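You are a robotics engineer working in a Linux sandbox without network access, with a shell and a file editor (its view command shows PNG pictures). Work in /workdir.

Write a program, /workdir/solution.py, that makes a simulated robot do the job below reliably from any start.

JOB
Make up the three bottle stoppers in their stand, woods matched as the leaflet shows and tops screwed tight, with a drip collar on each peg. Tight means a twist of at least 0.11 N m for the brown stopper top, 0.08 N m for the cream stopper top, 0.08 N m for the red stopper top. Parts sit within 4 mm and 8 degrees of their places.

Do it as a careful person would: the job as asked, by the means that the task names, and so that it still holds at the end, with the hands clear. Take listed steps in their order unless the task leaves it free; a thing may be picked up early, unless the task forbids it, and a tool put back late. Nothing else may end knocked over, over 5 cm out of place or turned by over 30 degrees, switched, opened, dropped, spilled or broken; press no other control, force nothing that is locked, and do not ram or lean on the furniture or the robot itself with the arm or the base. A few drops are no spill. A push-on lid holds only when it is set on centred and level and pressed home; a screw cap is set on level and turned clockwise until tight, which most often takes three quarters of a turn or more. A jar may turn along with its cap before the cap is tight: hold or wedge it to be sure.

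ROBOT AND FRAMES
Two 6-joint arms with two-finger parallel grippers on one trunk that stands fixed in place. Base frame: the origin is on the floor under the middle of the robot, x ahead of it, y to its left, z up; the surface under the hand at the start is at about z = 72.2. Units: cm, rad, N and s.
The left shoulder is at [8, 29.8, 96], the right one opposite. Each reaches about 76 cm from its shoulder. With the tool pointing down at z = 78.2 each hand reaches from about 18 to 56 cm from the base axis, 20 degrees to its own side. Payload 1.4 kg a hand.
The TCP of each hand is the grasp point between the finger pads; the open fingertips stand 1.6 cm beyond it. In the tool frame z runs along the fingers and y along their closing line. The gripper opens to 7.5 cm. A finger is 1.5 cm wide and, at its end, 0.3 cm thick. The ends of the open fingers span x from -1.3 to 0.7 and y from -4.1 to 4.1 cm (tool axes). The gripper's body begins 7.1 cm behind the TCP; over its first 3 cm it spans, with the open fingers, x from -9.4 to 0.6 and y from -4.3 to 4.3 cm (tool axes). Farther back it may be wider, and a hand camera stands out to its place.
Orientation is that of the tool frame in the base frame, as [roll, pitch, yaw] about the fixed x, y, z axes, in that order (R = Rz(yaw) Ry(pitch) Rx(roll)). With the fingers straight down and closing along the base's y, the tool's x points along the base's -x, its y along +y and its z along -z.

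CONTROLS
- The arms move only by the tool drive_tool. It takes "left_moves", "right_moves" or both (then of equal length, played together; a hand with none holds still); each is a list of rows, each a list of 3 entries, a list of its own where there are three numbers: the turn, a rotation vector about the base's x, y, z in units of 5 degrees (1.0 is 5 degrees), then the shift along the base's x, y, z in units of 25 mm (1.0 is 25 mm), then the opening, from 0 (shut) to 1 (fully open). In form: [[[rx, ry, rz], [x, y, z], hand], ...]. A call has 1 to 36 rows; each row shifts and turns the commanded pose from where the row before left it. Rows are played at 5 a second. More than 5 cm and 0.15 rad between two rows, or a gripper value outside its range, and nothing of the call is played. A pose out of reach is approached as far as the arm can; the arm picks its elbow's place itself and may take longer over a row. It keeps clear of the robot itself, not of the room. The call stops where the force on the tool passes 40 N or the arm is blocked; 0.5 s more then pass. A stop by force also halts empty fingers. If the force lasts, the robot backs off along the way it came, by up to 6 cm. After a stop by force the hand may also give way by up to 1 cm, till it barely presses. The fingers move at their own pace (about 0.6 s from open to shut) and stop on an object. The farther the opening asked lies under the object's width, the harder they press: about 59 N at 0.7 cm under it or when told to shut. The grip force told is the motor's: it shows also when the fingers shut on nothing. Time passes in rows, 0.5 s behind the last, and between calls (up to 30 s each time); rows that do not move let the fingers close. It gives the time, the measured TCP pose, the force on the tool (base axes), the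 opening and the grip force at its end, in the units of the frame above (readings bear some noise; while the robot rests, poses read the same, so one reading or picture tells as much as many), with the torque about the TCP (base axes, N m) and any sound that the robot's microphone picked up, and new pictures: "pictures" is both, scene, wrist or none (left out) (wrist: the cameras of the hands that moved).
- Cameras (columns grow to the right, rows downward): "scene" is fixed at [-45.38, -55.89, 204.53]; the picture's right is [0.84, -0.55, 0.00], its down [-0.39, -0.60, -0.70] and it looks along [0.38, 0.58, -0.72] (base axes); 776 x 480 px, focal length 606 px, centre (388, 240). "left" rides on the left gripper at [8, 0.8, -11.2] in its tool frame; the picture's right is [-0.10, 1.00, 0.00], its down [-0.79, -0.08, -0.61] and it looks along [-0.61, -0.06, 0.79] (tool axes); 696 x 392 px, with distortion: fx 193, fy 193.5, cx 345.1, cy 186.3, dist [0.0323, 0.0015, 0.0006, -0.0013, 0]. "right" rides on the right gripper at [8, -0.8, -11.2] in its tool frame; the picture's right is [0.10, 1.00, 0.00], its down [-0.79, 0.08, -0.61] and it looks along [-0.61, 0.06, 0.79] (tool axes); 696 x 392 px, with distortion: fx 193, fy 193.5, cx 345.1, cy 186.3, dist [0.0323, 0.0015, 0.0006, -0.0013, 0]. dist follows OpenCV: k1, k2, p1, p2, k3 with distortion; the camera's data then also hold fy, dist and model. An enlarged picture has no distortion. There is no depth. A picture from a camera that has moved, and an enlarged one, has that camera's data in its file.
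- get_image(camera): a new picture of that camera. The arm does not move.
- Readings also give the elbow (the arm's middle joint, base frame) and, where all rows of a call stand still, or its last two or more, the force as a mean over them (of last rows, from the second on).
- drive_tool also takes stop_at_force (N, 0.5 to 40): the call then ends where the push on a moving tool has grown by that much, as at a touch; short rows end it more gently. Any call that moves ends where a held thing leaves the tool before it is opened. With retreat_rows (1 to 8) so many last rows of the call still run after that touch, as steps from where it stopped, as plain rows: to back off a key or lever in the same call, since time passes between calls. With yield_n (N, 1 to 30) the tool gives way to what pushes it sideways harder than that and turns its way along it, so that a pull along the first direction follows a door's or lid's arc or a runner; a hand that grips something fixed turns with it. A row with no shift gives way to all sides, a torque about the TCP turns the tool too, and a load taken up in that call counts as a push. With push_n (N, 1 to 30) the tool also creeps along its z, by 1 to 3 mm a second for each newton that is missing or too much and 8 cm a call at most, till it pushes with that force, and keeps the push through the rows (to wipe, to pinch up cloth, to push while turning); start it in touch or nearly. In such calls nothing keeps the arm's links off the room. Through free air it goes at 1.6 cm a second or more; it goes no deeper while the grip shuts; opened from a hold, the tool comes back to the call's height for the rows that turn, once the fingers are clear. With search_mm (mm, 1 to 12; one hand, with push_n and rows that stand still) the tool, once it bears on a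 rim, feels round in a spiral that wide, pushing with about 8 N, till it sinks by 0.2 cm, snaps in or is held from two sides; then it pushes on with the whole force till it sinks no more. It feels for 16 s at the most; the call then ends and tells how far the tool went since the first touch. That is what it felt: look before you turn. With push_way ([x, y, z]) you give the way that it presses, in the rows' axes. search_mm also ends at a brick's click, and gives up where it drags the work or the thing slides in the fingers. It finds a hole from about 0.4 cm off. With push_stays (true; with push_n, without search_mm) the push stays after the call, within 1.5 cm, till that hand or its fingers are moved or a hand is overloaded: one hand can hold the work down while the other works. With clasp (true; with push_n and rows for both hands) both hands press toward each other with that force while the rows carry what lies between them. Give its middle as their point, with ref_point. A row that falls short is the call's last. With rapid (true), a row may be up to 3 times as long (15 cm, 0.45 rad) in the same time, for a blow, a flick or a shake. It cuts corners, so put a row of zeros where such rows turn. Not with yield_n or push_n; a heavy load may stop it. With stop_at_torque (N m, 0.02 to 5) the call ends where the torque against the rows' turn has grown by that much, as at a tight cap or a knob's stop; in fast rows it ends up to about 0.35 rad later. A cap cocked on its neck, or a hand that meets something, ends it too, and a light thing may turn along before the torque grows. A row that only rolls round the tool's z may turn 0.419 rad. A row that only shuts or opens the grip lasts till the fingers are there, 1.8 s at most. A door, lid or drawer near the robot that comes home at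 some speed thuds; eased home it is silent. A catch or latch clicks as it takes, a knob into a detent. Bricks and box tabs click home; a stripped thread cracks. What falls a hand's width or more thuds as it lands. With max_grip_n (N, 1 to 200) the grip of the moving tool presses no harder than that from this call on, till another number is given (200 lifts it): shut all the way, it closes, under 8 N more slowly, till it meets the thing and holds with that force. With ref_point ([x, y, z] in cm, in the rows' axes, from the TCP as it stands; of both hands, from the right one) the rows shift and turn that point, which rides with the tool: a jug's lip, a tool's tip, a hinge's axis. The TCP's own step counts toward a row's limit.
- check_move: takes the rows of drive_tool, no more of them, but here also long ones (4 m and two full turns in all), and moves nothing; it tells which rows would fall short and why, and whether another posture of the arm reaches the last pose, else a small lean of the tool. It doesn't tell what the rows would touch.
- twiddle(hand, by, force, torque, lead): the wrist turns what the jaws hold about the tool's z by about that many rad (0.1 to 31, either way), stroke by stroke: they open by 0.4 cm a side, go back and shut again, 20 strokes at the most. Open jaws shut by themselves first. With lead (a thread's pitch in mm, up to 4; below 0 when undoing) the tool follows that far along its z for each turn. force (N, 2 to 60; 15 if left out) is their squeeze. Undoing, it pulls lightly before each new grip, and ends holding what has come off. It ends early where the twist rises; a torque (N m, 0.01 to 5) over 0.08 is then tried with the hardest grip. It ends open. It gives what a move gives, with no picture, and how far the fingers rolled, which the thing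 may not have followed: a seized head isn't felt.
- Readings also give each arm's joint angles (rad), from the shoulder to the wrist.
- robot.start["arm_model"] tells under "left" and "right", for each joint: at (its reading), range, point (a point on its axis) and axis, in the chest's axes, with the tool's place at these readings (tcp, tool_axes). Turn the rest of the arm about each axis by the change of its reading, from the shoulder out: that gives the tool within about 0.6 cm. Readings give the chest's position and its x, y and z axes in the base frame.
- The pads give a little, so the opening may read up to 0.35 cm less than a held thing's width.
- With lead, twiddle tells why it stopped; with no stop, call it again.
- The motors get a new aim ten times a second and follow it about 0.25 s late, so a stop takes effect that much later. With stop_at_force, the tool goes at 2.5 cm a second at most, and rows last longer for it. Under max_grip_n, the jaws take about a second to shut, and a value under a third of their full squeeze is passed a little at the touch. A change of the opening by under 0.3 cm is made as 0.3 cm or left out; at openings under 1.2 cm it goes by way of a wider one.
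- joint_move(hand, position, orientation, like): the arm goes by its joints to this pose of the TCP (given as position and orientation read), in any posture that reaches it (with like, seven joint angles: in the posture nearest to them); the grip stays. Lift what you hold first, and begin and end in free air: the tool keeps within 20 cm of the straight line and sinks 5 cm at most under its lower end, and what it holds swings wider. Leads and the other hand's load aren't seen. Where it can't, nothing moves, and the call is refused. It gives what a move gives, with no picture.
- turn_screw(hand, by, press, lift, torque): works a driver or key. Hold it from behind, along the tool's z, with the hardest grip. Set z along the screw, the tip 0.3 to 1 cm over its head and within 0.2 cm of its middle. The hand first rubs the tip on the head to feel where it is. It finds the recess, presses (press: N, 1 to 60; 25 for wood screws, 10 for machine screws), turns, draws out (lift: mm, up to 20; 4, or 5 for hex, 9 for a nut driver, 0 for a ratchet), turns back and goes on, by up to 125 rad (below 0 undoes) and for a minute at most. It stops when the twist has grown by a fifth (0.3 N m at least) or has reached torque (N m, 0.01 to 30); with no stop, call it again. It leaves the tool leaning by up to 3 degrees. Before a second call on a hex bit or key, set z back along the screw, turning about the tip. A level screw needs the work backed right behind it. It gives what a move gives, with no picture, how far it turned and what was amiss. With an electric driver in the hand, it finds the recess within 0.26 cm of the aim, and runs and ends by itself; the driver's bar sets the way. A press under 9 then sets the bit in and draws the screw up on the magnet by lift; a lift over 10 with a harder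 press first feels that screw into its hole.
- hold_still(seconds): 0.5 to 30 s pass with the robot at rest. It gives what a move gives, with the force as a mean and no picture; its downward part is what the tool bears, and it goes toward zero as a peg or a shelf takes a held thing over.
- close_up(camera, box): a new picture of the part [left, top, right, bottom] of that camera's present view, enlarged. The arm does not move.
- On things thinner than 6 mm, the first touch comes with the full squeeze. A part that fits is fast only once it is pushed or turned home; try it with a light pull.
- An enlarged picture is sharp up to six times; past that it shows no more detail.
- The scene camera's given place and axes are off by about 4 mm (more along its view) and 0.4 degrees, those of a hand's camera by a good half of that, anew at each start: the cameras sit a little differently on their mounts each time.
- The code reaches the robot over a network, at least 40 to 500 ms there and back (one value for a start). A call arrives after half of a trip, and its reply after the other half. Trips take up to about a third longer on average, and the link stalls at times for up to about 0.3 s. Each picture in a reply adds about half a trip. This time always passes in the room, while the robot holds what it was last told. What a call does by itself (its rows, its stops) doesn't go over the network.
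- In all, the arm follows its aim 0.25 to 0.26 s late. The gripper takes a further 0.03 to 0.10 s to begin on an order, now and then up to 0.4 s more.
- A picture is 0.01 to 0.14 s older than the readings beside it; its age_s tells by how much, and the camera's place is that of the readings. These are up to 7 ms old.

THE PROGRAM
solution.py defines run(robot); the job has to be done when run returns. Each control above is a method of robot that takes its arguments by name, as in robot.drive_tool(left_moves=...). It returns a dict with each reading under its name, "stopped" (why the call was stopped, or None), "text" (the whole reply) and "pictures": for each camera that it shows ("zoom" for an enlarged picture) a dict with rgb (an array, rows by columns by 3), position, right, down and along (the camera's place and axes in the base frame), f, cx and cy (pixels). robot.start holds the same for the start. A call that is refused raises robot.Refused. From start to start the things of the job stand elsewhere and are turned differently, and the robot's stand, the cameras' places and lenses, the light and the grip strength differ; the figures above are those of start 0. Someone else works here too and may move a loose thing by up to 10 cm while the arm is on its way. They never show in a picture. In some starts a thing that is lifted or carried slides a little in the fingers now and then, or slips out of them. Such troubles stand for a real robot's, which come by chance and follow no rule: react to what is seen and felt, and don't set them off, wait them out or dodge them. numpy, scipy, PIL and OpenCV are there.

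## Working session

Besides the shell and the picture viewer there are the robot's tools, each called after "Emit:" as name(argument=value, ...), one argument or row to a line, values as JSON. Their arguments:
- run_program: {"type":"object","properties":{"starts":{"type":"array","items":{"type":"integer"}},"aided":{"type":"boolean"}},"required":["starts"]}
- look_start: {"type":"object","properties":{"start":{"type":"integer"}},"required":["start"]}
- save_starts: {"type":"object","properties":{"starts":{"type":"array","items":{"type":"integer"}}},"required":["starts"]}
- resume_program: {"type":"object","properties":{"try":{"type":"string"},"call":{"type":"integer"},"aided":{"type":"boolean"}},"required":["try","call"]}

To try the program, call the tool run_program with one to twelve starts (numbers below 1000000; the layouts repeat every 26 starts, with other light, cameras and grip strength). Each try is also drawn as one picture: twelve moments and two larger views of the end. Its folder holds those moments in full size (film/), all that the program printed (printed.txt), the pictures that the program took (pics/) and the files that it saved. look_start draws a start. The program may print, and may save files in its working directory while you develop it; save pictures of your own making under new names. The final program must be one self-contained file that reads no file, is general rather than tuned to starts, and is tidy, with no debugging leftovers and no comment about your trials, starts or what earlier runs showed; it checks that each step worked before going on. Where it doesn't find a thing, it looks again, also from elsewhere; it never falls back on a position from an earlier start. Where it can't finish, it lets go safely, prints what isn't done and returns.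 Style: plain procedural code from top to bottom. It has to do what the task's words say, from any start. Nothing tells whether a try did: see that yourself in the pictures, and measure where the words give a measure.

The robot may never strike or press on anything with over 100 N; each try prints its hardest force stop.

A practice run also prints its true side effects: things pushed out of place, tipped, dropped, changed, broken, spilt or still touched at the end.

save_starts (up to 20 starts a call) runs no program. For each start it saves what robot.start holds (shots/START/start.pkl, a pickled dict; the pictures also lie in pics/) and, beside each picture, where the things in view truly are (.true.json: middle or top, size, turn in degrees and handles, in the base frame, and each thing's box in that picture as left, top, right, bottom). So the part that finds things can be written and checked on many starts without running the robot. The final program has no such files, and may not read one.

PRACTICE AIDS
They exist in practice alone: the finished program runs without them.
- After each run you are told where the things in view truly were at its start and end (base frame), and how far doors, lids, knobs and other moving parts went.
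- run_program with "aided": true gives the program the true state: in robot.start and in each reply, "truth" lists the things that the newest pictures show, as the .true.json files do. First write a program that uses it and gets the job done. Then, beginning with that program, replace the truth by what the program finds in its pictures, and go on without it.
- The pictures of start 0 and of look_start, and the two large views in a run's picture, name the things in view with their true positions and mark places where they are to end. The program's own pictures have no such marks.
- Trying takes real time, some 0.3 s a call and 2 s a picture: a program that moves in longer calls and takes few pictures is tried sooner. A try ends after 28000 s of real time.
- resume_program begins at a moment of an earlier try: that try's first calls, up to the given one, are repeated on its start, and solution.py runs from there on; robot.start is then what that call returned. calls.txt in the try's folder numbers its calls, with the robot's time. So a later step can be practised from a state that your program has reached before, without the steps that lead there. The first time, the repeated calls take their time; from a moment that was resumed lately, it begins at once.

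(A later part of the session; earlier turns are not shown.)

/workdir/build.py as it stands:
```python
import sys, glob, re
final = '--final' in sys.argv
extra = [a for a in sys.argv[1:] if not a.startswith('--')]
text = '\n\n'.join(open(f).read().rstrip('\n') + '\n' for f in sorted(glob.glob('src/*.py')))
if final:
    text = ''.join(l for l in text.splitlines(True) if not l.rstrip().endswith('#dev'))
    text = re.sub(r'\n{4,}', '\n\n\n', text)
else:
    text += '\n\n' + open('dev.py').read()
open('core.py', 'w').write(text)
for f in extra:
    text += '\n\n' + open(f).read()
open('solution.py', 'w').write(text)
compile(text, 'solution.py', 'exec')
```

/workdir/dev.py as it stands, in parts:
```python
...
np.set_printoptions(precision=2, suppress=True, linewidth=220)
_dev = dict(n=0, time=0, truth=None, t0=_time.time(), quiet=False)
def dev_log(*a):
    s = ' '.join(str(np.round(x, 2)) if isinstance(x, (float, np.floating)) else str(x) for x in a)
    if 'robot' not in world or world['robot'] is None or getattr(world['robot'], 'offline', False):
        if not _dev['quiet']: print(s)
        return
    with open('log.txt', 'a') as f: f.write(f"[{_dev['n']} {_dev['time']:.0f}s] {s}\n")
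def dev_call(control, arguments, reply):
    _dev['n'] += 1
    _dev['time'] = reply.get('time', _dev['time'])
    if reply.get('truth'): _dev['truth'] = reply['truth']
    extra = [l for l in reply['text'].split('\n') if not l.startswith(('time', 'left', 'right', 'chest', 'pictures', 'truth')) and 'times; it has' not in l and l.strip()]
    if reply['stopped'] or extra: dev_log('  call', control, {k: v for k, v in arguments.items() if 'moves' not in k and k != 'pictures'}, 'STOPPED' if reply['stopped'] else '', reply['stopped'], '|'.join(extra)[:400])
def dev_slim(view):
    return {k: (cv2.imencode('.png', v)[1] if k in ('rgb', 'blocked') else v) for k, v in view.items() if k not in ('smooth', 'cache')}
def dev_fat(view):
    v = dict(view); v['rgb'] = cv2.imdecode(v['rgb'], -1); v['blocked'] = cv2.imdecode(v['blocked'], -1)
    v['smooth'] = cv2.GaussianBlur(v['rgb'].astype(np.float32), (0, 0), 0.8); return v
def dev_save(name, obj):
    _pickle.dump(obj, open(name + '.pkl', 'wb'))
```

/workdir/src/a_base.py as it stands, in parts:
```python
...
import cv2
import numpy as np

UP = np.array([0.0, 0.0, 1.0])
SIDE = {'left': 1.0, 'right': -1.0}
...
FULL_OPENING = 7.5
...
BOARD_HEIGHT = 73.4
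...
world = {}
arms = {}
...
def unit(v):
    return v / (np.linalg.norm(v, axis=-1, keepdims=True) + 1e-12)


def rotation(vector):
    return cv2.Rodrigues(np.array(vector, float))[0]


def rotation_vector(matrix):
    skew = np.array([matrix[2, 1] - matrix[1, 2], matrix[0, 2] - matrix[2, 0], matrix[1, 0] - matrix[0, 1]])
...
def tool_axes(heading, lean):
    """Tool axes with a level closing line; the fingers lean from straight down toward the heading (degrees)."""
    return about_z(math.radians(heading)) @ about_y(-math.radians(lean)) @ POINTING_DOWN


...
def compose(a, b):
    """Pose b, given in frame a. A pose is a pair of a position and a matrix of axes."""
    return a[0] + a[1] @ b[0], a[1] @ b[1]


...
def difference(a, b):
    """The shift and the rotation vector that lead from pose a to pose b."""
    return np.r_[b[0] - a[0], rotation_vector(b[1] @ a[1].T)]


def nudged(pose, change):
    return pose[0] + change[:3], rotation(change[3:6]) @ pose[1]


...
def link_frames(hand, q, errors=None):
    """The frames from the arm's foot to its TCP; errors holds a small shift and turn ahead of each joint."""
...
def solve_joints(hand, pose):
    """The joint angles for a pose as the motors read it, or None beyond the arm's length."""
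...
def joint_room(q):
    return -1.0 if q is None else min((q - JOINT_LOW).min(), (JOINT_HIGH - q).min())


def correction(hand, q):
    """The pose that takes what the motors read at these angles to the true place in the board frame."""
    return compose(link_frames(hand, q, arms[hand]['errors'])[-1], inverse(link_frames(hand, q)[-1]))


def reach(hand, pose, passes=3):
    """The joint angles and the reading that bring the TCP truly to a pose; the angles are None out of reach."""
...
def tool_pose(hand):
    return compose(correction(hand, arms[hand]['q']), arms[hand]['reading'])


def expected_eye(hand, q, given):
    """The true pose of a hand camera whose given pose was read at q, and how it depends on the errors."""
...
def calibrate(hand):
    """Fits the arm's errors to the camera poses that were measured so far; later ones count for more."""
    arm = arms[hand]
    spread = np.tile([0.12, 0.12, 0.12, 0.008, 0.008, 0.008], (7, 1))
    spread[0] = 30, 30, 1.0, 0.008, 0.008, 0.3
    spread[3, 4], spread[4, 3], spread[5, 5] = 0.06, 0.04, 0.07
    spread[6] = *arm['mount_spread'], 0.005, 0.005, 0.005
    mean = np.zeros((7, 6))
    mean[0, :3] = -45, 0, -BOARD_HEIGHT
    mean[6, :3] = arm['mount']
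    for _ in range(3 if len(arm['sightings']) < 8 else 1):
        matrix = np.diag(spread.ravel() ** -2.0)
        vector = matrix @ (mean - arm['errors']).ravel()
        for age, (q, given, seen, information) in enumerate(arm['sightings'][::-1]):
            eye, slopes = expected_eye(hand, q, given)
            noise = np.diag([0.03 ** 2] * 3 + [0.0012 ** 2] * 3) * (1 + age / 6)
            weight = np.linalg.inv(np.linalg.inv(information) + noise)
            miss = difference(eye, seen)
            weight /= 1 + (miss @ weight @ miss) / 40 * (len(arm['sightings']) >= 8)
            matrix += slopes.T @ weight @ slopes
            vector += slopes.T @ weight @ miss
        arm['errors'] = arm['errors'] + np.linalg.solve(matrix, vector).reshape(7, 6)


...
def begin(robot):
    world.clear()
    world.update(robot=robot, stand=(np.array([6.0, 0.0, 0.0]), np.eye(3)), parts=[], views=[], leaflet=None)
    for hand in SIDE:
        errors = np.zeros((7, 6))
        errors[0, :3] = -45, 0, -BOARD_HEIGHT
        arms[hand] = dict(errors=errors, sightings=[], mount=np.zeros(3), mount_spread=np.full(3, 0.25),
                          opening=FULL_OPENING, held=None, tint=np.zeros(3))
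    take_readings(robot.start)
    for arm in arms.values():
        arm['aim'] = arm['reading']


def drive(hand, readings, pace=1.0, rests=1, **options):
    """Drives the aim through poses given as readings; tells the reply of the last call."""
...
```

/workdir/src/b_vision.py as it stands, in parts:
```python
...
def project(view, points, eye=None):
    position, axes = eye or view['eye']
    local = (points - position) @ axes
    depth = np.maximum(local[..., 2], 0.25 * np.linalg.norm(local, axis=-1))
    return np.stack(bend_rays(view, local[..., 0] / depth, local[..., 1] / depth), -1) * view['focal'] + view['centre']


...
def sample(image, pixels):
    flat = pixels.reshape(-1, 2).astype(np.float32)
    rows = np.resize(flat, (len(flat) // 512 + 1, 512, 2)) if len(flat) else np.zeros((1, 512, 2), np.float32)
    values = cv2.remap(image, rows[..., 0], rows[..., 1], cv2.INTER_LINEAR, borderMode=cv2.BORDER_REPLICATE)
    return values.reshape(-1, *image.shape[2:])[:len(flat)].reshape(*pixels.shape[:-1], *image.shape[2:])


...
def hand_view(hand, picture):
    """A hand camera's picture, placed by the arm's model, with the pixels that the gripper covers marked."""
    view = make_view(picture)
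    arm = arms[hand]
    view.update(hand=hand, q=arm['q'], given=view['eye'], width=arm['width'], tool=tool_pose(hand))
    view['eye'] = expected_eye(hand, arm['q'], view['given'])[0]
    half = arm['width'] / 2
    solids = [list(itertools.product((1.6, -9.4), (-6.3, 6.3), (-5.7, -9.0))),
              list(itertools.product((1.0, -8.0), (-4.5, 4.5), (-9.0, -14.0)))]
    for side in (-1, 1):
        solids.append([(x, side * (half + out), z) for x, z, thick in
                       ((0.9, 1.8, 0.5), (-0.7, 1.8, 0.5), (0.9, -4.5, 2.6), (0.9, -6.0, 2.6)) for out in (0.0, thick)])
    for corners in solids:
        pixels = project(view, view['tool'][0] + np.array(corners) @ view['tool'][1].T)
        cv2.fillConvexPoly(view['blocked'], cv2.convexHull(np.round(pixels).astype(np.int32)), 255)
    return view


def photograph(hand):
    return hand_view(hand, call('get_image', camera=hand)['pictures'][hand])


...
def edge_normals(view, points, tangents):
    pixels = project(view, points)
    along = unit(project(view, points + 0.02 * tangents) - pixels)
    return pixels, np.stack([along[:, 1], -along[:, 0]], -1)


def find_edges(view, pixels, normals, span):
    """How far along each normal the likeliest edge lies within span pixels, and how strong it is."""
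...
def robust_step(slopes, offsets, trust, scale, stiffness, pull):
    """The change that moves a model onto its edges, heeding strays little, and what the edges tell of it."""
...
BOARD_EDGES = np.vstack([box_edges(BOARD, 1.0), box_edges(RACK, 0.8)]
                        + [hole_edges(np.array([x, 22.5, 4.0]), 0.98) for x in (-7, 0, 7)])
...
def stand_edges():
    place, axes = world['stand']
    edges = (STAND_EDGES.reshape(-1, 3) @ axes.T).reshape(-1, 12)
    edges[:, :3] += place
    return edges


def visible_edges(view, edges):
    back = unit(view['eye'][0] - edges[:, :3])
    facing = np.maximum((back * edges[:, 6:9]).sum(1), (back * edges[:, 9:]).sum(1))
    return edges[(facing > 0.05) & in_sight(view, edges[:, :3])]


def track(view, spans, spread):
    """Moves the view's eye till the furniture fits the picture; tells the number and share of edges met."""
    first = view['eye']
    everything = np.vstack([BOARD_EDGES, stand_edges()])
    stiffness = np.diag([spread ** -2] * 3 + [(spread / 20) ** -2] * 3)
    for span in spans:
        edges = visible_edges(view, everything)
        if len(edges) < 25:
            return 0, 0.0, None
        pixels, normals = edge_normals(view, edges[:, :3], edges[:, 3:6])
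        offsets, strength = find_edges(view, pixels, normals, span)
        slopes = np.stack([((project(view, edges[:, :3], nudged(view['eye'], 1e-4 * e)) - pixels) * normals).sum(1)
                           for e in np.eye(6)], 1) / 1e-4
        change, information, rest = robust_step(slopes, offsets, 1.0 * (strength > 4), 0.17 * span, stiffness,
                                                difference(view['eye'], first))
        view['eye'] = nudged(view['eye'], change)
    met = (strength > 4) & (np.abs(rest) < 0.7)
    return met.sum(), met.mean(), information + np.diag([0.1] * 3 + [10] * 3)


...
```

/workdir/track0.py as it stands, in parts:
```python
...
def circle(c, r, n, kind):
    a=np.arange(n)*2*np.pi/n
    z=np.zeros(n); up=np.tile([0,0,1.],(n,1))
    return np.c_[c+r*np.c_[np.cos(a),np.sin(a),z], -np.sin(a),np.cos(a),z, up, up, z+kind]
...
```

View /workdir/v/m.png

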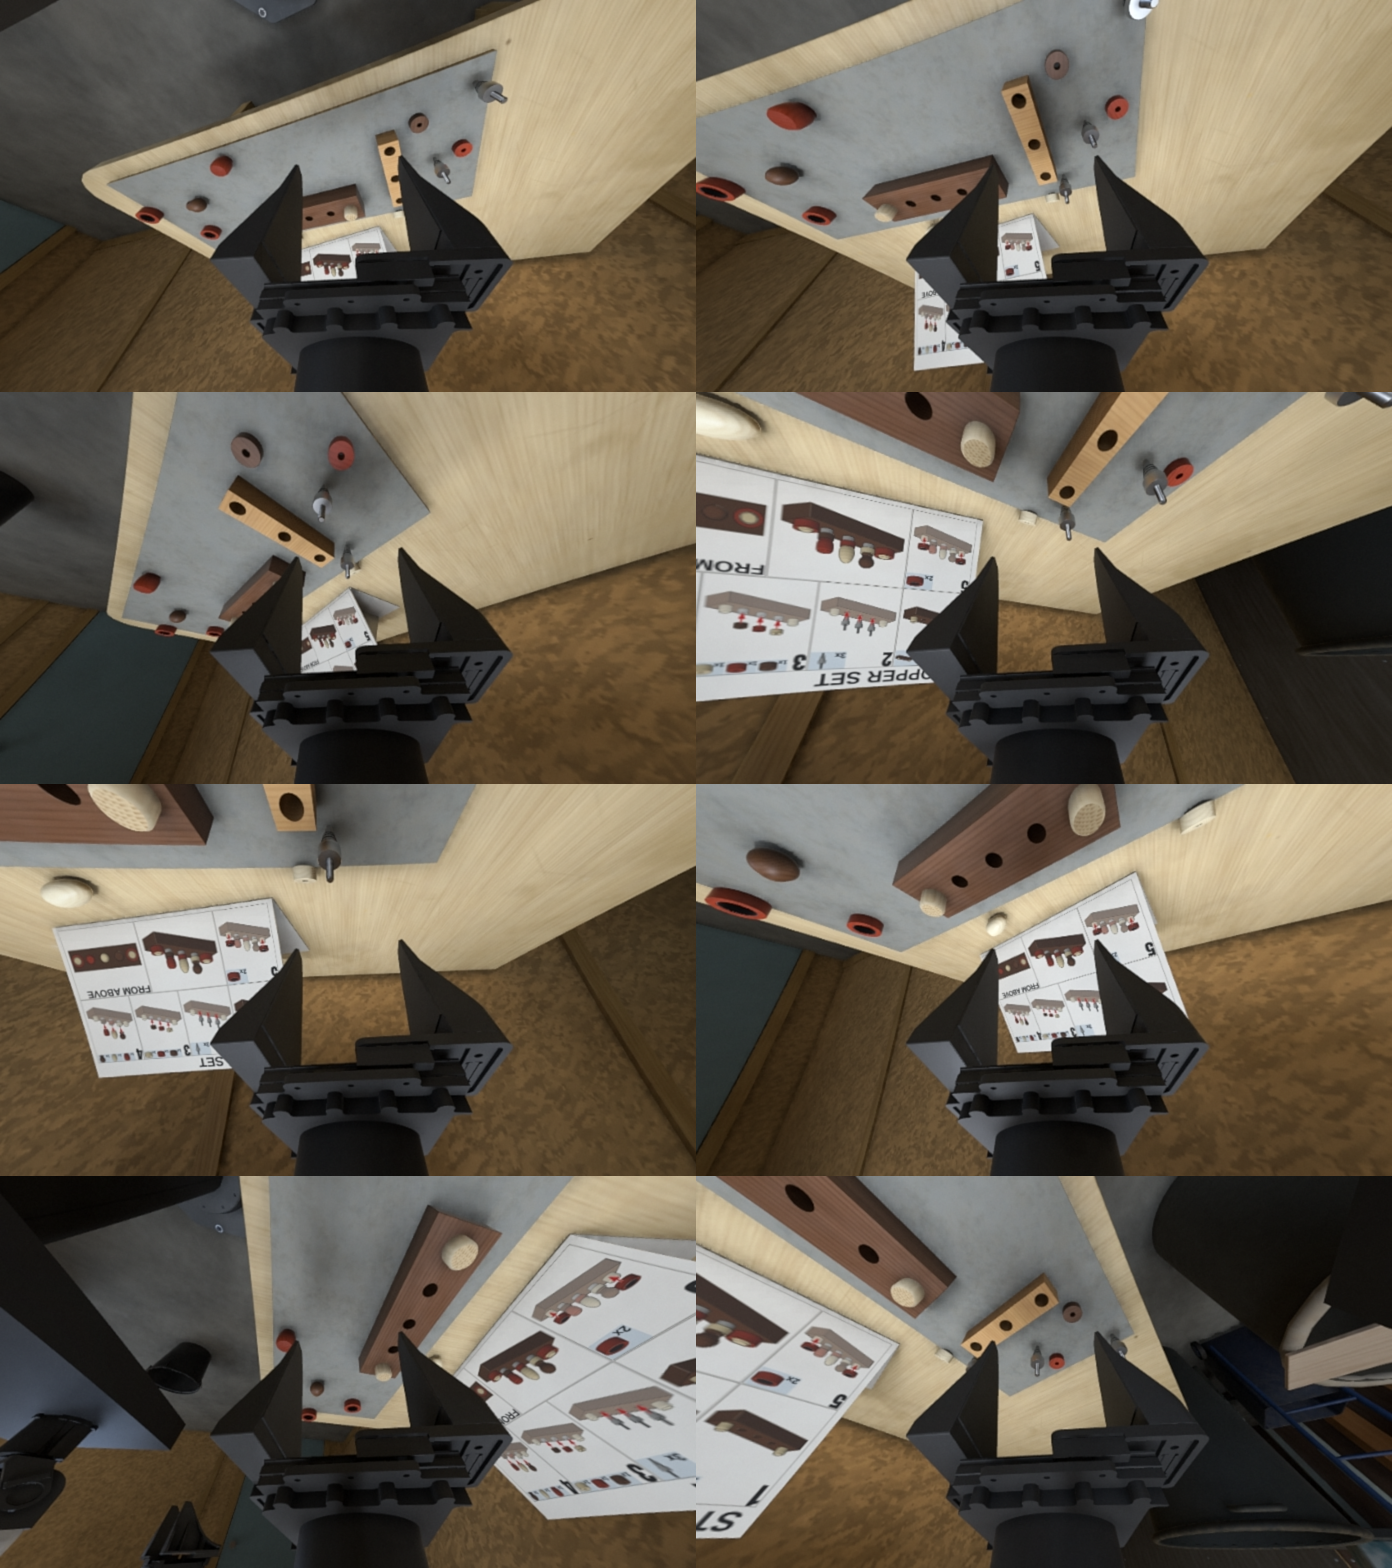

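```bash
cd /workdir; python - <<'E'
import re
s=open('src/a_base.py').read()
s=s.replace('''def rotation(vector):
    return cv2.Rodrigues(np.array(vector, float))[0]
''','''def rotation(vector):
    """The matrix of a rotation vector, or the matrices of rows of them."""
    vector = np.array(vector, float)
    return cv2.Rodrigues(vector)[0] if vector.ndim == 1 else Rotation.from_rotvec(vector).as_matrix()
''')
s=s.replace("import numpy as np\n","import numpy as np\nfrom scipy.spatial.transform import Rotation\n")
s=s.replace('''        arm['errors'] = arm['errors'] + np.linalg.solve(matrix, vector).reshape(7, 6)
''','''        arm['doubt'] = np.linalg.inv(matrix)
        arm['errors'] = arm['errors'] + (arm['doubt'] @ vector).reshape(7, 6)
''')
s=s.replace('''    spread[0] = 30, 30, 1.0, 0.008, 0.008, 0.3
''','''    spread[0] = arm['foot_spread']
''')
s=s.replace('''    mean[0, :3] = -45, 0, -BOARD_HEIGHT
''','''    mean[0] = arm['foot']
''')
s=s.replace('''        errors = np.zeros((7, 6))
        errors[0, :3] = -45, 0, -BOARD_HEIGHT
        arms[hand] = dict(errors=errors, sightings=[], mount=np.zeros(3), mount_spread=np.full(3, 0.25),
                          opening=FULL_OPENING, held=None, tint=np.zeros(3))
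''','''        arms[hand] = dict(errors=np.zeros((7, 6)), sightings=[], mount=np.zeros(3), mount_spread=np.full(3, 0.25),
                          foot=np.array([-47, 0, -BOARD_HEIGHT, 0, 0, 0]), opening=FULL_OPENING, held=None,
                          foot_spread=np.array([20, 20, 0.7, 0.008, 0.008, 0.1]))
        calibrate(hand)
''')
open('src/a_base.py','w').write(s)
s=open('src/b_vision.py').read()
i=s.index('def track(view')
s=s[:i]+'''def track(view, spans, expected, doubt):
    """Moves the view's eye till the furniture fits the picture; tells the number and share of edges met."""
    everything = np.vstack([BOARD_EDGES, stand_edges()])
    stiffness = np.linalg.inv(doubt)
    for span in spans:
        edges = visible_edges(view, everything)
        if len(edges) < 25:
            return 0, 0.0, None
        pixels, normals = edge_normals(view, edges[:, :3], edges[:, 3:6])
        offsets, strength = find_edges(view, pixels, normals, span)
        moved = project(view, edges[:, :3], nudged_eyes(view['eye'], 1e-4 * np.eye(6)))
        slopes = ((moved - pixels) * normals).sum(2).T / 1e-4
        change, information, rest = robust_step(slopes, offsets, 1.0 * (strength > 4), 0.17 * span, stiffness,
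                                                difference(view['eye'], expected))
        view['eye'] = nudged(view['eye'], change)
    met = (strength > 4) & (np.abs(rest) < 0.7)
    return met.sum(), met.mean(), information + np.diag([0.1] * 3 + [10] * 3)


def nudged_eyes(eye, changes):
    return eye[0] + changes[:, None, :3], rotation(changes[:, 3:]) @ eye[1]


def best_changes(view, changes, blur, count):
    """Those changes of the camera's pose that lay the furniture's edges on the strongest gradients."""
    soft = cv2.GaussianBlur(view['smooth'], (0, 0), blur) * blur
    free = cv2.erode(np.uint8(view['blocked'] == 0), np.ones((5, 5), np.uint8), borderValue=0)[..., None]
    edges = np.vstack([BOARD_EDGES, stand_edges()])[::2]
    eyes = nudged_eyes(view['eye'], changes)
    pixels = project(view, edges[:, :3], eyes)
    along = unit(project(view, edges[:, :3] + 0.02 * edges[:, 3:6], eyes) - pixels)
    across = (sample(cv2.Sobel(soft, -1, 1, 0) * free, pixels) * along[..., 1:]
              - sample(cv2.Sobel(soft, -1, 0, 1) * free, pixels) * along[..., :1])
    back = eyes[0] - edges[:, :3]
    front = np.maximum((back * edges[:, 6:9]).sum(2), (back * edges[:, 9:]).sum(2)) > 0
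    scores = (np.minimum(np.linalg.norm(across, axis=2), 120) * front).sum(1)
    return changes[np.argsort(scores)[::-1][:count]]


def scatter(doubt, count):
    """Changes that cover a covariance, the first of them zero."""
    draws = np.random.default_rng(0).standard_normal((count, len(doubt)))
    draws[0] = 0
    return draws @ np.linalg.cholesky(doubt).T


def sight(view):
    """Measures where a hand's picture was taken from and refines the arm's model with it."""
    hand = view['hand']
    expected, slopes = expected_eye(hand, view['q'], view['given'])
    doubt = slopes @ arms[hand]['doubt'] @ slopes.T + np.diag([0.12 ** 2] * 3 + [0.005 ** 2] * 3)
    blur = np.sqrt(np.trace(doubt[:3, :3]) + 400 * np.trace(doubt[3:, 3:]))
    view['eye'] = expected
    starts, spans = np.zeros((1, 6)), (5, 3, 2, 2)
    if blur > 0.6:
        starts, spans = scatter(doubt, 800), (12, 8, 8, 6, 5, 4, 3, 2, 2)
        if blur > 8:
            shifts = [np.r_[x, y, 0, 0, 0, yaw] for x in np.arange(-16, 16.1, 2) for y in np.arange(-20, 20.1, 2)
                      for yaw in (-0.1, 0, 0.1)]
            leans = scatter(np.diag([0.5, 0.5, 0.5, 0.04, 0.04, 0.04]) ** 2, 60)
            leans[:, :3] += np.cross(leans[:, 3:], [0, 0, expected[0][2]] - 0.7 * expected[0][2] * expected[1][:, 2] * (1, 1, 0))
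            starts = (best_changes(view, np.array(shifts), 6, 50)[:, None] + leans).reshape(-1, 6)
        starts = np.vstack([np.zeros(6), best_changes(view, starts, 3, 4 if blur <= 8 else 10)])
    trials = []
    for start in starts:
        view['eye'] = nudged(expected, start)
        trials.append((*track(view, spans, expected, doubt), view['eye']))
    count, share, information, seen = max(trials, key=lambda trial: trial[0] * trial[1])
    miss = difference(expected, seen)
    good = count > (120 if blur > 2 else 40) and share > 0.6 and miss @ np.linalg.solve(doubt, miss) < 30
    dev_log('sight', hand, good, round(blur, 2), count, round(share, 2), miss * [1, 1, 1, 57, 57, 57], miss @ np.linalg.solve(doubt, miss))  #dev
    if good:
        arms[hand]['sightings'] = arms[hand]['sightings'][-59:] + [(view['q'], view['given'], seen, information)]
        calibrate(hand)
    view['eye'] = expected_eye(hand, view['q'], view['given'])[0]
    view['tool'] = compose(correction(hand, view['q']), view['reading'])
    return good
'''
s=s.replace("width=arm['width'], tool=tool_pose(hand))","width=arm['width'], reading=arm['reading'],\n                tool=tool_pose(hand))")
open('src/b_vision.py','w').write(s)
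s=open('dev.py').read()
s=s.replace("if 'robot' not in world or world['robot'] is None or getattr(world['robot'], 'offline', False):","if _dev['offline']:").replace("quiet=False)","quiet=False, offline=False)")
s=s.replace("and 'times; it has' not in l","and 'times; it has' not in l and not l.startswith('taken')")
s+='''
class _Offline:
    class Refused(Exception): pass
    def __init__(self, start): self.start = start
def dev_offline(start=0):
    _dev['offline'] = True
    begin(_Offline(_pickle.load(open(f'/workdir/shots/{start}/start.pkl', 'rb'))))
'''
open('dev.py','w').write(s)
E
python build.py; python - <<'E'
import sys; sys.path.insert(0,'/workdir')
from core import *
import core, pickle, time
for st in (16,25):
    d=pickle.load(open(f'/workdir/runs/007_start{st}/survey.pkl','rb'))
    dev_offline(st)
    for v in d['views']:
        v=dev_fat(v); v['reading']=link_frames(v['hand'],v['q'])[-1]
        if v['hand']=='right' and not arms['right']['sightings']:
            arms['right']['foot']=arms['left']['errors'][0].copy(); arms['right']['foot_spread']=np.array([1,1,.7,.008,.008,.02]); calibrate('right')
        t=time.time(); sight(v)
    print(arms['left']['errors'][0],arms['right']['errors'][0],[t['centre'] for t in d['truth'] if 'board' in t['name']])
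E
```

```text
sight left True 28.56 342 0.84 [ 4.09 -3.96 -0.16  0.35 -2.29  1.1 ] 0.69
sight left True 0.83 350 0.86 [ 0.16 -0.22  0.05 -0.23  0.02 -0.18] 1.71
sight left True 0.42 285 0.83 [ 0.15  0.08 -0.03 -0.14  0.13 -0.05] 0.77
sight left True 0.43 212 0.98 [-0.38 -0.07 -0.03 -0.02  0.09  0.05] 3.28
sight left True 0.31 134 0.92 [ 0.01 -0.09 -0.02 -0.13  0.12 -0.12] 0.97
sight left True 0.32 227 0.94 [-0.07 -0.02  0.02  0.34 -0.04  0.16] 1.64
sight left True 0.31 192 0.85 [-0.05  0.05 -0.03  0.01 -0.05  0.15] 0.56
sight left True 0.32 266 0.92 [-0.16 -0.02  0.01 -0.01 -0.13 -0.21] 1.78
sight right True 3.16 201 0.72 [ 1.89 -0.85  0.01 -3.91  2.04  3.41] 6.09
sight right False 0.53 237 0.6 [0.1  0.21 0.08 0.17 0.18 0.16] 1.21
sight right True 0.75 242 0.79 [0.09 0.5  0.15 0.43 0.36 0.14] 2.9
sight right True 0.57 127 0.93 [-0.19  0.09  0.05 -0.11  0.39 -0.01] 1.19
sight right True 0.33 109 0.89 [ 0.03  0.09 -0.01  0.23  0.23  0.1 ] 1.4
sight right True 0.34 251 0.73 [-0.21  0.01  0.08 -0.3   0.04 -0.31] 3.9
sight right True 0.31 196 0.7 [-0.03 -0.16  0.06  0.07  0.05 -0.01] 1.42
sight right True 0.34 167 0.88 [-0.17  0.11  0.1   0.05 -0.16  0.23] 2.72
[-42.8   -4.11 -73.51  -0.    -0.01  -0.  ] [-40.84  -3.64 -73.82  -0.    -0.01  -0.  ] [[42.5, 4.0, 74.8]]
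sight left True 28.56 268 0.69 [-4.61  0.98  0.43  0.38  2.7   2.  ] 0.74
sight left True 0.94 323 0.8 [-0.33 -0.34 -0.02  0.02 -0.18 -0.13] 5.74
sight left True 0.41 255 0.74 [-0.19  0.07  0.04 -0.09 -0.05  0.03] 1.09
sight left True 0.46 181 0.88 [-0.4   0.03 -0.24  0.06 -0.19  0.11] 4.42
sight left True 0.32 127 0.89 [-0.01 -0.2  -0.05 -0.18 -0.02 -0.2 ] 2.72
sight left True 0.34 222 0.93 [-0.37 -0.03  0.02  0.31 -0.12  0.17] 5.12
sight left True 0.32 181 0.8 [-0.13  0.08 -0.06 -0.08  0.04  0.17] 1.49
sight left True 0.32 256 0.89 [-0.31 -0.12  0.02  0.03 -0.14 -0.26] 5.61
sight right True 3.14 292 0.72 [-1.62 -0.03  0.15  0.27 -0.94  0.49] 2.78
sight right True 0.53 300 0.75 [ 0.01 -0.21 -0.1  -0.01 -0.04  0.14] 0.82
sight right True 0.41 229 0.84 [-0.13 -0.08 -0.    0.04  0.08 -0.02] 0.58
sight right True 0.45 143 0.97 [-0.23 -0.25 -0.05  0.18  0.19 -0.1 ] 3.28
sight right True 0.33 124 1.0 [-0.01  0.05  0.02  0.05  0.16  0.25] 1.04
sight right True 0.33 303 0.88 [ 0.01  0.03  0.   -0.49  0.05 -0.19] 2.82
sight right True 0.31 242 0.78 [ 0.01 -0.04 -0.05 -0.08 -0.03 -0.06] 0.38
sight right True 0.32 179 0.93 [-0.11 -0.   -0.03  0.11 -0.2   0.19] 1.37
[-51.1    1.07 -73.56   0.01  -0.    -0.  ] [-52.74   0.93 -73.5    0.    -0.01  -0.  ] [[52.5, -1.0, 74.8]]
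```

```bash
cd /workdir; cat > truth0.py <<'E'
import json,glob,numpy as np
def truth(st):
    T={}
    for f in glob.glob(f'/workdir/shots/{st}/pics/*.true.json'):
        for t in json.load(open(f))['things']: T[t['name'],tuple(t['centre'])]=t
    return list(T.values())
E
python - <<'E'
import sys; sys.path.insert(0,'/workdir')
from truth0 import *
import cv2
im=np.full((560,1000,3),255,np.uint8)
P=lambda x,y:(int(500-10*y),int(320-10*x))
cv2.rectangle(im,P(16,40),P(-16,-40),(0,0,0)); cv2.rectangle(im,P(10,13.5),P(2,-13.5),(0,0,0)); cv2.rectangle(im,P(8.8,24.3),P(-8.8,20.7),(0,0,0))
col={'cone':(0,0,0),'ring':(255,0,0),'top':(0,160,0),'collar':(0,0,255)}
for st in range(26):
    T=truth(st); b=[t for t in T if 'board' in t['name']][0]['centre']
    names=[t['name'] for t in T]
    print(st,b[:2],len(T),[ (t['name'],t['centre'],t['yaw'],t['size']) for t in T if t['name'].split()[-1] not in ('cone','ring','top','collar','board','stand')])
    for t in T:
        k=t['name'].split()[-1]
        if k in col:
            p=P(t['centre'][0]-b[0],t['centre'][1]-b[1]); cv2.circle(im,p,6,col[k],-1 if t['tilt']<10 else 1); cv2.putText(im,str(st),(p[0]+6,p[1]),0,0.35,col[k])
cv2.imwrite('/workdir/v/m.png',im)
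E
```

```text
0 [42.5, 9.0] 13 []
1 [47.5, -1.0] 13 []
2 [42.5, -1.0] 13 []
3 [42.5, -1.0] 13 []
4 [42.5, -1.0] 13 []
5 [42.5, -1.0] 13 []
6 [47.5, -1.0] 13 []
7 [42.5, -1.0] 13 []
8 [47.5, -6.0] 12 []
9 [47.5, -1.0] 13 []
10 [42.5, -6.0] 13 []
11 [47.5, 4.0] 13 []
12 [47.5, 9.0] 13 []Traceback (most recent call last):
  File "<stdin>", line 9, in <module>
IndexError: list index out of range
```

View /workdir/v/m.png

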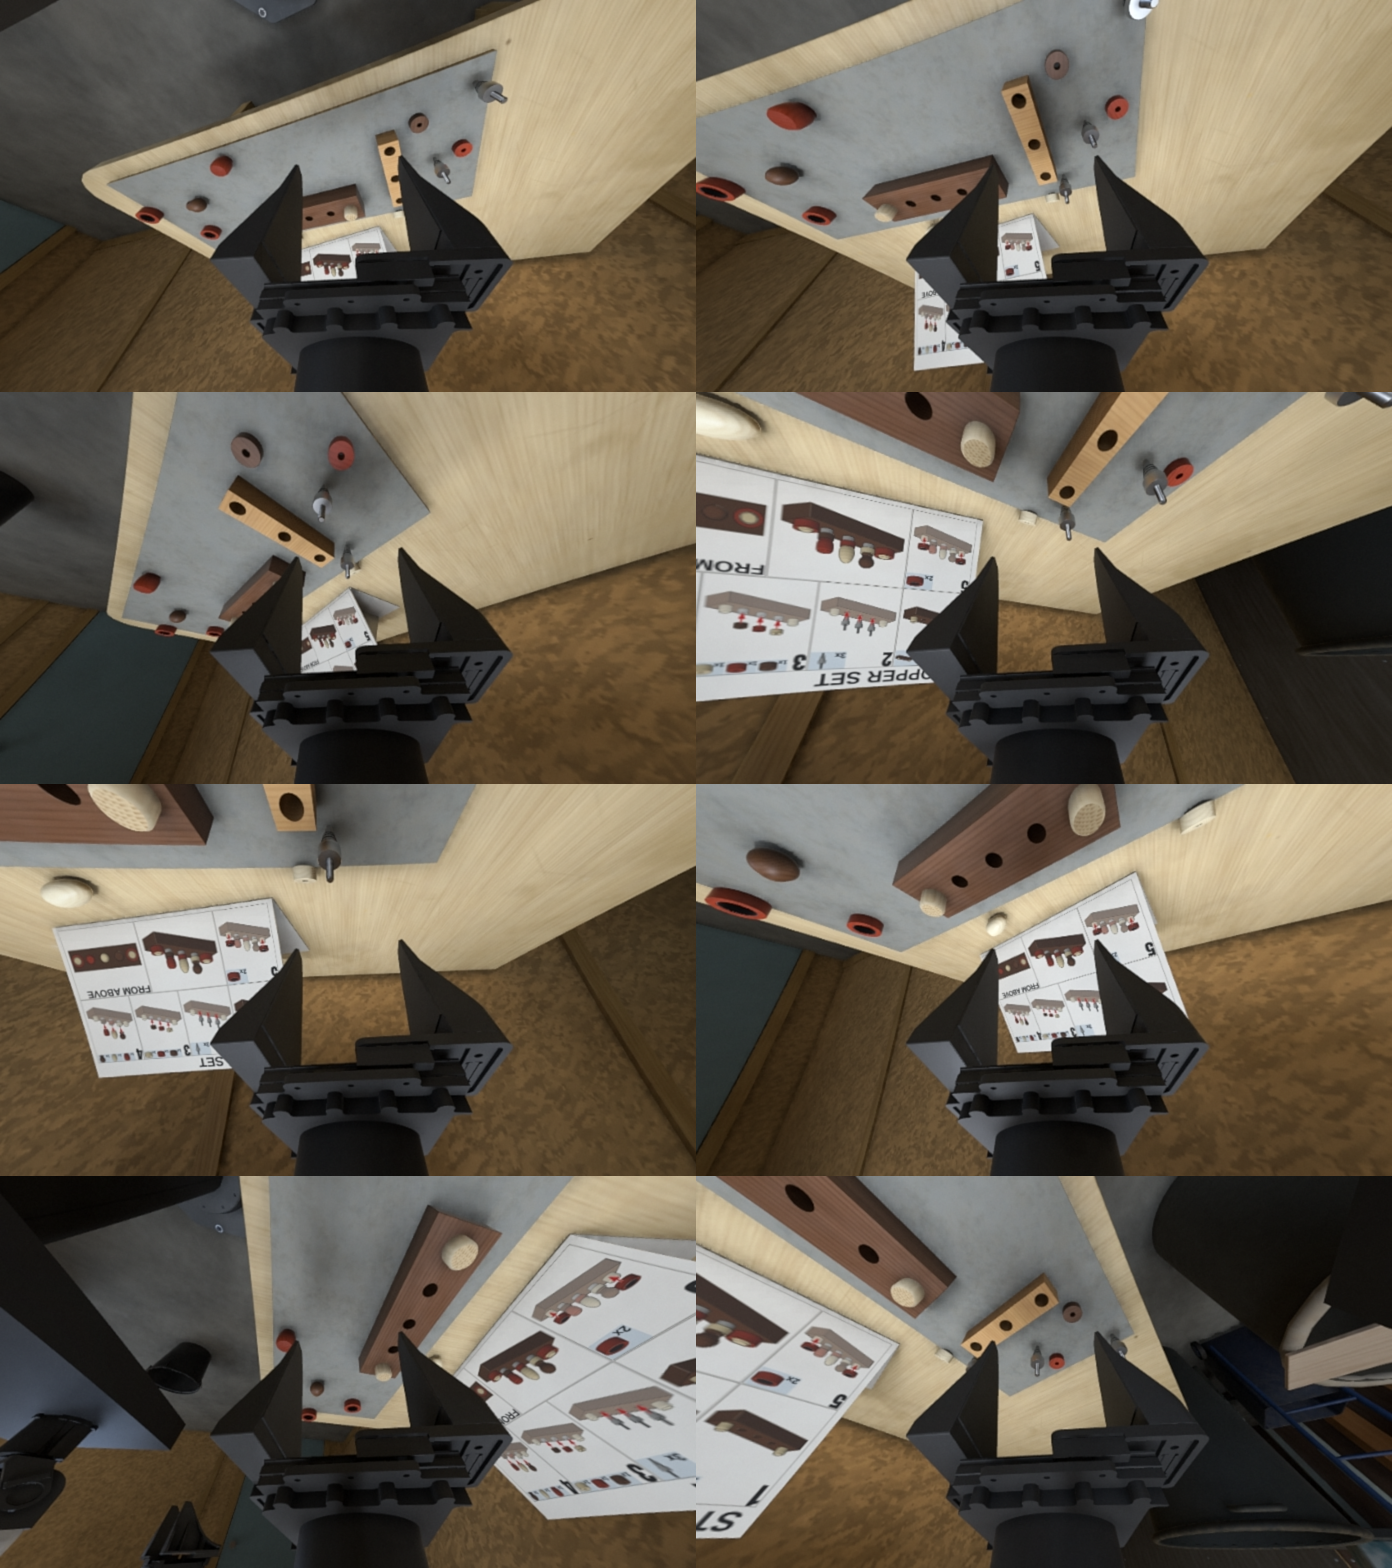

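```bash
cd /workdir; cat >> truth0.py <<'E'
def board_of(T):
    b=[t for t in T if 'board' in t['name']]
    if b: return np.array(b[0]['centre'][:2]+[73.4])
    s=[t for t in T if 'stand' in t['name']]
    if s: return np.array([s[0]['centre'][0]-6,s[0]['centre'][1],73.4])
E
python - <<'E'
import sys; sys.path.insert(0,'/workdir')
from truth0 import *
import cv2
im=np.full((520,1000,3),255,np.uint8)
P=lambda x,y:(int(500-10*y),int(320-10*x))
cv2.rectangle(im,P(16,40),P(-16,-40),(0,0,0)); cv2.rectangle(im,P(10,13.5),P(2,-13.5),(0,0,0)); cv2.rectangle(im,P(8.8,24.3),P(-8.8,20.7),(0,0,0))
col={'cone':(0,0,0),'ring':(255,0,0),'top':(0,160,0),'collar':(0,0,255)}
o=[]
for st in range(26):
    T=truth(st); b=board_of(T)
    o.append((st,None if b is None else b[:2].tolist(),len(T)))
    if b is None: continue
    for t in T:
        k=t['name'].split()[-1]
        if k in col:
            p=P(t['centre'][0]-b[0],t['centre'][1]-b[1]); cv2.circle(im,p,6,col[k],-1 if t['tilt']<10 else 1); cv2.putText(im,str(st),(p[0]+6,p[1]),0,0.35,col[k])
print(o)
cv2.imwrite('/workdir/v/m.png',im)
E
```

```text
[(0, [42.5, 9.0], 13), (1, [47.5, -1.0], 13), (2, [42.5, -1.0], 13), (3, [42.5, -1.0], 13), (4, [42.5, -1.0], 13), (5, [42.5, -1.0], 13), (6, [47.5, -1.0], 13), (7, [42.5, -1.0], 13), (8, [47.5, -6.0], 12), (9, [47.5, -1.0], 13), (10, [42.5, -6.0], 13), (11, [47.5, 4.0], 13), (12, [47.5, 9.0], 13), (13, None, 11), (14, [47.5, -6.0], 13), (15, [47.5, 4.0], 13), (16, [42.5, 4.0], 13), (17, None, 11), (18, [42.5, 4.0], 13), (19, None, 11), (20, [42.5, 9.0], 13), (21, [42.5, -11.0], 13), (22, [47.5, 4.0], 13), (23, None, 11), (24, None, 11), (25, [52.5, -1.0], 13)]
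```

View /workdir/v/m.png

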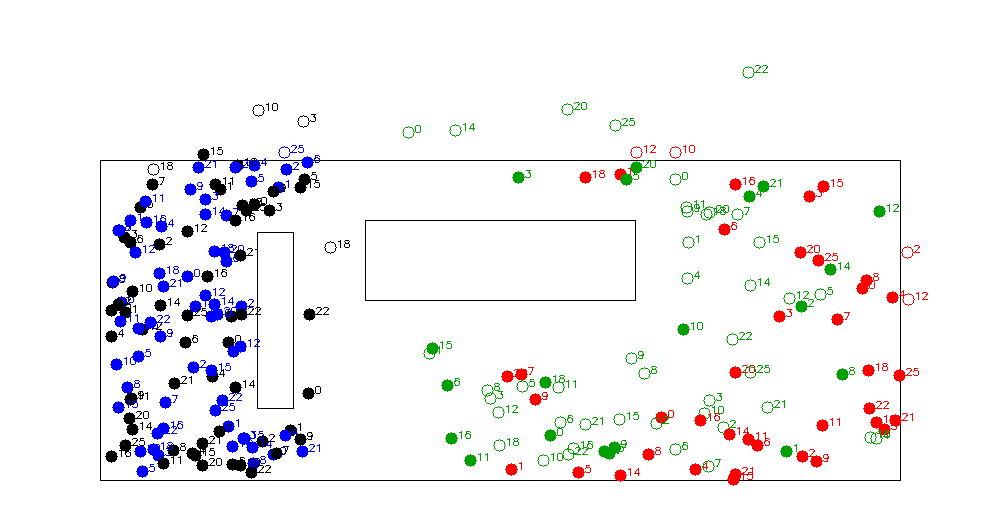

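```bash
cd /workdir; cat > exp2.py <<'E'
FIRST_LOOK = [(33, 17, 97, -15, 8), (30, 8, 97, -30, 5), (36, 26, 97, -25, 15)]
SURVEY = [(-12, 28, 19, -5, -8), (-3, 35, 18, -35, 0), (4, 27, 18, -10, 5), (3, 16, 18, 35, 10), (4, 5, 19, -25, 10), (-7, 6, 20, -70, 0), (-9, 18, 20, 55, 0)]
def joint_path(hand, q):
    q0 = arms[hand]['q']; n = int(np.abs(q-q0).max()/0.1)+1
    return [link_frames(hand, q0+(q-q0)*(i+1)/n)[-1] for i in range(n)]
def park(hand):
    s = SIDE[hand]
    drive(hand, joint_path(hand, solve_joints(hand, (np.array([22, 48*s, 97.]), tool_axes(35*s, 0)))))
def run(robot):
    begin(robot)
    truth = {}
    def note():
        for t in _dev['truth'] or []: truth[t['name'], tuple(t['centre'])] = t
    park('right')
    views = []
    for hand in SIDE:
        s = SIDE[hand]
        for x, y, z, h, l in FIRST_LOOK:
            drive(hand, joint_path(hand, solve_joints(hand, (np.array([x, y*s, z]), tool_axes(h*s, l)))))
            v = photograph(hand); note()
            if sight(v): break
        views.append(v)
        for x, y, z, h, l in SURVEY:
            for more in range(0, 50, 5):
                q = reach(hand, (np.array([x, y*s, z]), tool_axes(h*s, l+more)))[0]
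                if joint_room(q) > 0.05: break
            else:
                dev_log('skip'); continue
            drive(hand, joint_path(hand, q))
            v = photograph(hand); note()
            sight(v)
            views.append(v)
        if hand == 'left':
            park(hand)
            arms['right'].update(foot=arms['left']['errors'][0].copy(), foot_spread=np.array([1.5,1.5,.7,.008,.008,.02])); calibrate('right')
    for v in views: v['eye'] = expected_eye(v['hand'], v['q'], v['given'])[0]
    dev_save('survey', dict(views=[dev_slim(v) for v in views], arms=arms, truth=list(truth.values())))
E
python build.py exp2.py
```

```text
(no output)
```

Emit:
run_program(
  starts=[0,1,2,3],
  aided=true,
)

```text
start 0: the program ran to its end; ended at 57 s after 34 calls; force stops 0; side effects: none; picture: runs/008_start0/film.png
truly, at the start (base frame, cm): steel stopper cone middle [54.1, 33.6, 77.3], turned -18.0 degrees; cream spacer ring middle [44.3, 46.9, 74.2], turned -46.0 degrees; steel stopper cone middle [40.3, 36.2, 77.3], turned -43.0 degrees; red spacer ring middle [29.1, 31.7, 74.2], turned 33.0 degrees; steel stopper cone middle [35.2, 28.2, 77.3], turned 175.0 degrees; brown spacer ring middle [46.9, 40.3, 74.2], turned -141.0 degrees; wide drip collar middle [32.8, -7.1, 74.4], turned 80.0 degrees; wide drip collar middle [45.7, -27.2, 74.4], turned -5.0 degrees; brown stopper top middle [61.3, 18.2, 73.9], turned 68.0 degrees; cream stopper top middle [56.6, -8.5, 75.1], turned 32.0 degrees; red stopper top middle [31.0, 4.0, 75.2], turned 62.0 degrees; stopper parts board middle [42.5, 9.0, 74.8], turned -90.0 degrees; walnut stopper stand middle [48.5, 9.0, 76.7], turned -90.0 degrees
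truly, at the end (base frame, cm): steel stopper cone middle [54.1, 33.6, 77.3], turned -18.0 degrees; cream spacer ring middle [44.3, 46.9, 74.2], turned -46.0 degrees; steel stopper cone middle [40.3, 36.2, 77.3], turned -43.0 degrees; red spacer ring middle [29.1, 31.7, 74.2], turned 33.0 degrees; steel stopper cone middle [35.2, 28.2, 77.3], turned 175.0 degrees; brown spacer ring middle [46.9, 40.3, 74.2], turned -141.0 degrees; wide drip collar middle [32.8, -7.1, 74.4], turned 80.0 degrees; wide drip collar middle [45.7, -27.2, 74.4], turned -5.0 degrees; brown stopper top middle [61.3, 18.2, 73.9], turned 68.0 degrees; cream stopper top middle [56.6, -8.5, 75.1], turned 32.0 degrees; red stopper top middle [31.0, 4.0, 75.2], turned 62.0 degrees; walnut stopper stand middle [48.5, 9.0, 76.7], turned -90.0 degrees; stopper parts board middle [42.5, 9.0, 74.8], turned -90.0 degrees

start 1: the program ran to its end; ended at 62 s after 34 calls; force stops 0; side effects: none; picture: runs/008_start1/film.png
truly, at the start (base frame, cm): steel stopper cone middle [48.3, 36.5, 77.3], turned 18.0 degrees; cream spacer ring middle [60.7, 21.2, 74.2], turned -101.0 degrees; steel stopper cone middle [60.6, 27.0, 77.3], turned 140.0 degrees; red spacer ring middle [57.5, 36.0, 74.2], turned 178.0 degrees; steel stopper cone middle [36.5, 20.0, 77.3], turned 3.0 degrees; brown spacer ring middle [36.9, 26.2, 74.2], turned 100.0 degrees; wide drip collar middle [32.6, -2.1, 74.4], turned -160.0 degrees; wide drip collar middle [62.1, -13.0, 74.4], turned 90.0 degrees; brown stopper top middle [55.3, -19.8, 75.1], turned -159.0 degrees; cream stopper top middle [44.2, 6.1, 75.1], turned 91.0 degrees; red stopper top middle [34.4, -29.6, 75.2], turned 3.0 degrees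; stopper parts board middle [47.5, -1.0, 74.8], turned -90.0 degrees; walnut stopper stand middle [53.5, -1.0, 76.7], turned -90.0 degrees
truly, at the end (base frame, cm): steel stopper cone middle [48.3, 36.5, 77.3], turned 18.0 degrees; cream spacer ring middle [60.7, 21.2, 74.2], turned -101.0 degrees; steel stopper cone middle [60.6, 27.0, 77.3], turned 140.0 degrees; red spacer ring middle [57.5, 36.0, 74.2], turned 178.0 degrees; steel stopper cone middle [36.5, 20.0, 77.3], turned 3.0 degrees; brown spacer ring middle [36.9, 26.2, 74.2], turned 100.0 degrees; wide drip collar middle [32.6, -2.1, 74.4], turned -160.0 degrees; wide drip collar middle [62.1, -13.0, 74.4], turned 90.0 degrees; brown stopper top middle [55.3, -19.8, 75.1], turned -159.0 degrees; cream stopper top middle [44.2, 6.1, 75.1], turned 91.0 degrees; red stopper top middle [34.4, -29.6, 75.2], turned 3.0 degrees; walnut stopper stand middle [53.5, -1.0, 76.7], turned -90.0 degrees; stopper parts board middle [47.5, -1.0, 74.8], turned -90.0 degrees

start 2: the program ran to its end; ended at 54 s after 34 calls; force stops 0; side effects: none; picture: runs/008_start2/film.png
truly, at the start (base frame, cm): steel stopper cone middle [30.4, 22.8, 77.3], turned -42.0 degrees; cream spacer ring middle [37.8, 29.7, 74.2], turned -80.0 degrees; steel stopper cone middle [44.1, 37.2, 77.3], turned 25.0 degrees; red spacer ring middle [57.6, 20.4, 74.2], turned 48.0 degrees; steel stopper cone middle [50.1, 33.1, 77.3], turned 126.0 degrees; brown spacer ring middle [43.9, 24.9, 74.2], turned -14.0 degrees; wide drip collar middle [49.3, -41.7, 74.2], turned 159.0 degrees; wide drip collar middle [28.9, -31.2, 74.4], turned -2.0 degrees; brown stopper top middle [32.2, -16.6, 75.1],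 turned -25.0 degrees; cream stopper top middle [31.8, -23.3, 75.1], turned -4.0 degrees; red stopper top middle [43.9, -31.1, 75.2], turned -103.0 degrees; stopper parts board middle [42.5, -1.0, 74.8], turned -90.0 degrees; walnut stopper stand middle [48.5, -1.0, 76.7], turned -90.0 degrees
truly, at the end (base frame, cm): steel stopper cone middle [30.4, 22.8, 77.3], turned -42.0 degrees; cream spacer ring middle [37.8, 29.7, 74.2], turned -80.0 degrees; steel stopper cone middle [44.1, 37.2, 77.3], turned 25.0 degrees; red spacer ring middle [57.6, 20.4, 74.2], turned 48.0 degrees; steel stopper cone middle [50.1, 33.1, 77.3], turned 126.0 degrees; brown spacer ring middle [43.9, 24.9, 74.2], turned -14.0 degrees; wide drip collar middle [49.3, -41.7, 74.2], turned 159.0 degrees; wide drip collar middle [28.9, -31.2, 74.4], turned -2.0 degrees; brown stopper top middle [32.2, -16.6, 75.1], turned -25.0 degrees; cream stopper top middle [31.8, -23.3, 75.1], turned -4.0 degrees; red stopper top middle [43.9, -31.1, 75.2], turned -103.0 degrees; walnut stopper stand middle [48.5, -1.0, 76.7], turned -90.0 degrees; stopper parts board middle [42.5, -1.0, 74.8], turned -90.0 degrees

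start 3: the program ran to its end; ended at 58 s after 34 calls; force stops 0; side effects: none; picture: runs/008_start3/film.png
truly, at the start (base frame, cm): steel stopper cone middle [62.4, 18.7, 73.4], turned 82.0 degrees; cream spacer ring middle [30.7, 24.7, 74.2], turned 98.0 degrees; steel stopper cone middle [53.5, 22.1, 77.3], turned -158.0 degrees; red spacer ring middle [54.6, 28.5, 74.2], turned -124.0 degrees; steel stopper cone middle [50.8, 36.6, 77.3], turned 9.0 degrees; brown spacer ring middle [29.0, 33.2, 74.2], turned 90.0 degrees; wide drip collar middle [42.9, -28.9, 74.4], turned 0.0 degrees; wide drip collar middle [54.9, -31.9, 74.4], turned -17.0 degrees; brown stopper top middle [34.5, -21.9, 75.1], turned 136.0 degrees; cream stopper top middle [34.7, 0.0, 75.1], turned -10.0 degrees; red stopper top middle [56.8, -2.8, 75.2], turned 93.0 degrees; stopper parts board middle [42.5, -1.0, 74.8], turned -90.0 degrees; walnut stopper stand middle [48.5, -1.0, 76.7], turned -90.0 degrees
truly, at the end (base frame, cm): steel stopper cone middle [62.4, 18.7, 73.4], turned 82.0 degrees; cream spacer ring middle [30.7, 24.7, 74.2], turned 98.0 degrees; steel stopper cone middle [53.5, 22.1, 77.3], turned -158.0 degrees; red spacer ring middle [54.6, 28.5, 74.2], turned -124.0 degrees; steel stopper cone middle [50.8, 36.6, 77.3], turned 9.0 degrees; brown spacer ring middle [29.0, 33.2, 74.2], turned 90.0 degrees; wide drip collar middle [42.9, -28.9, 74.4], turned 0.0 degrees; wide drip collar middle [54.9, -31.9, 74.4], turned -17.0 degrees; brown stopper top middle [34.5, -21.9, 75.1], turned 136.0 degrees; cream stopper top middle [34.7, 0.0, 75.1], turned -10.0 degrees; red stopper top middle [56.8, -2.8, 75.2], turned 93.0 degrees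; walnut stopper stand middle [48.5, -1.0, 76.7], turned -90.0 degrees; stopper parts board middle [42.5, -1.0, 74.8], turned -90.0 degrees; stopper set leaflet middle [74.1, -13.9, 85.5], turned -85.0 degrees
```

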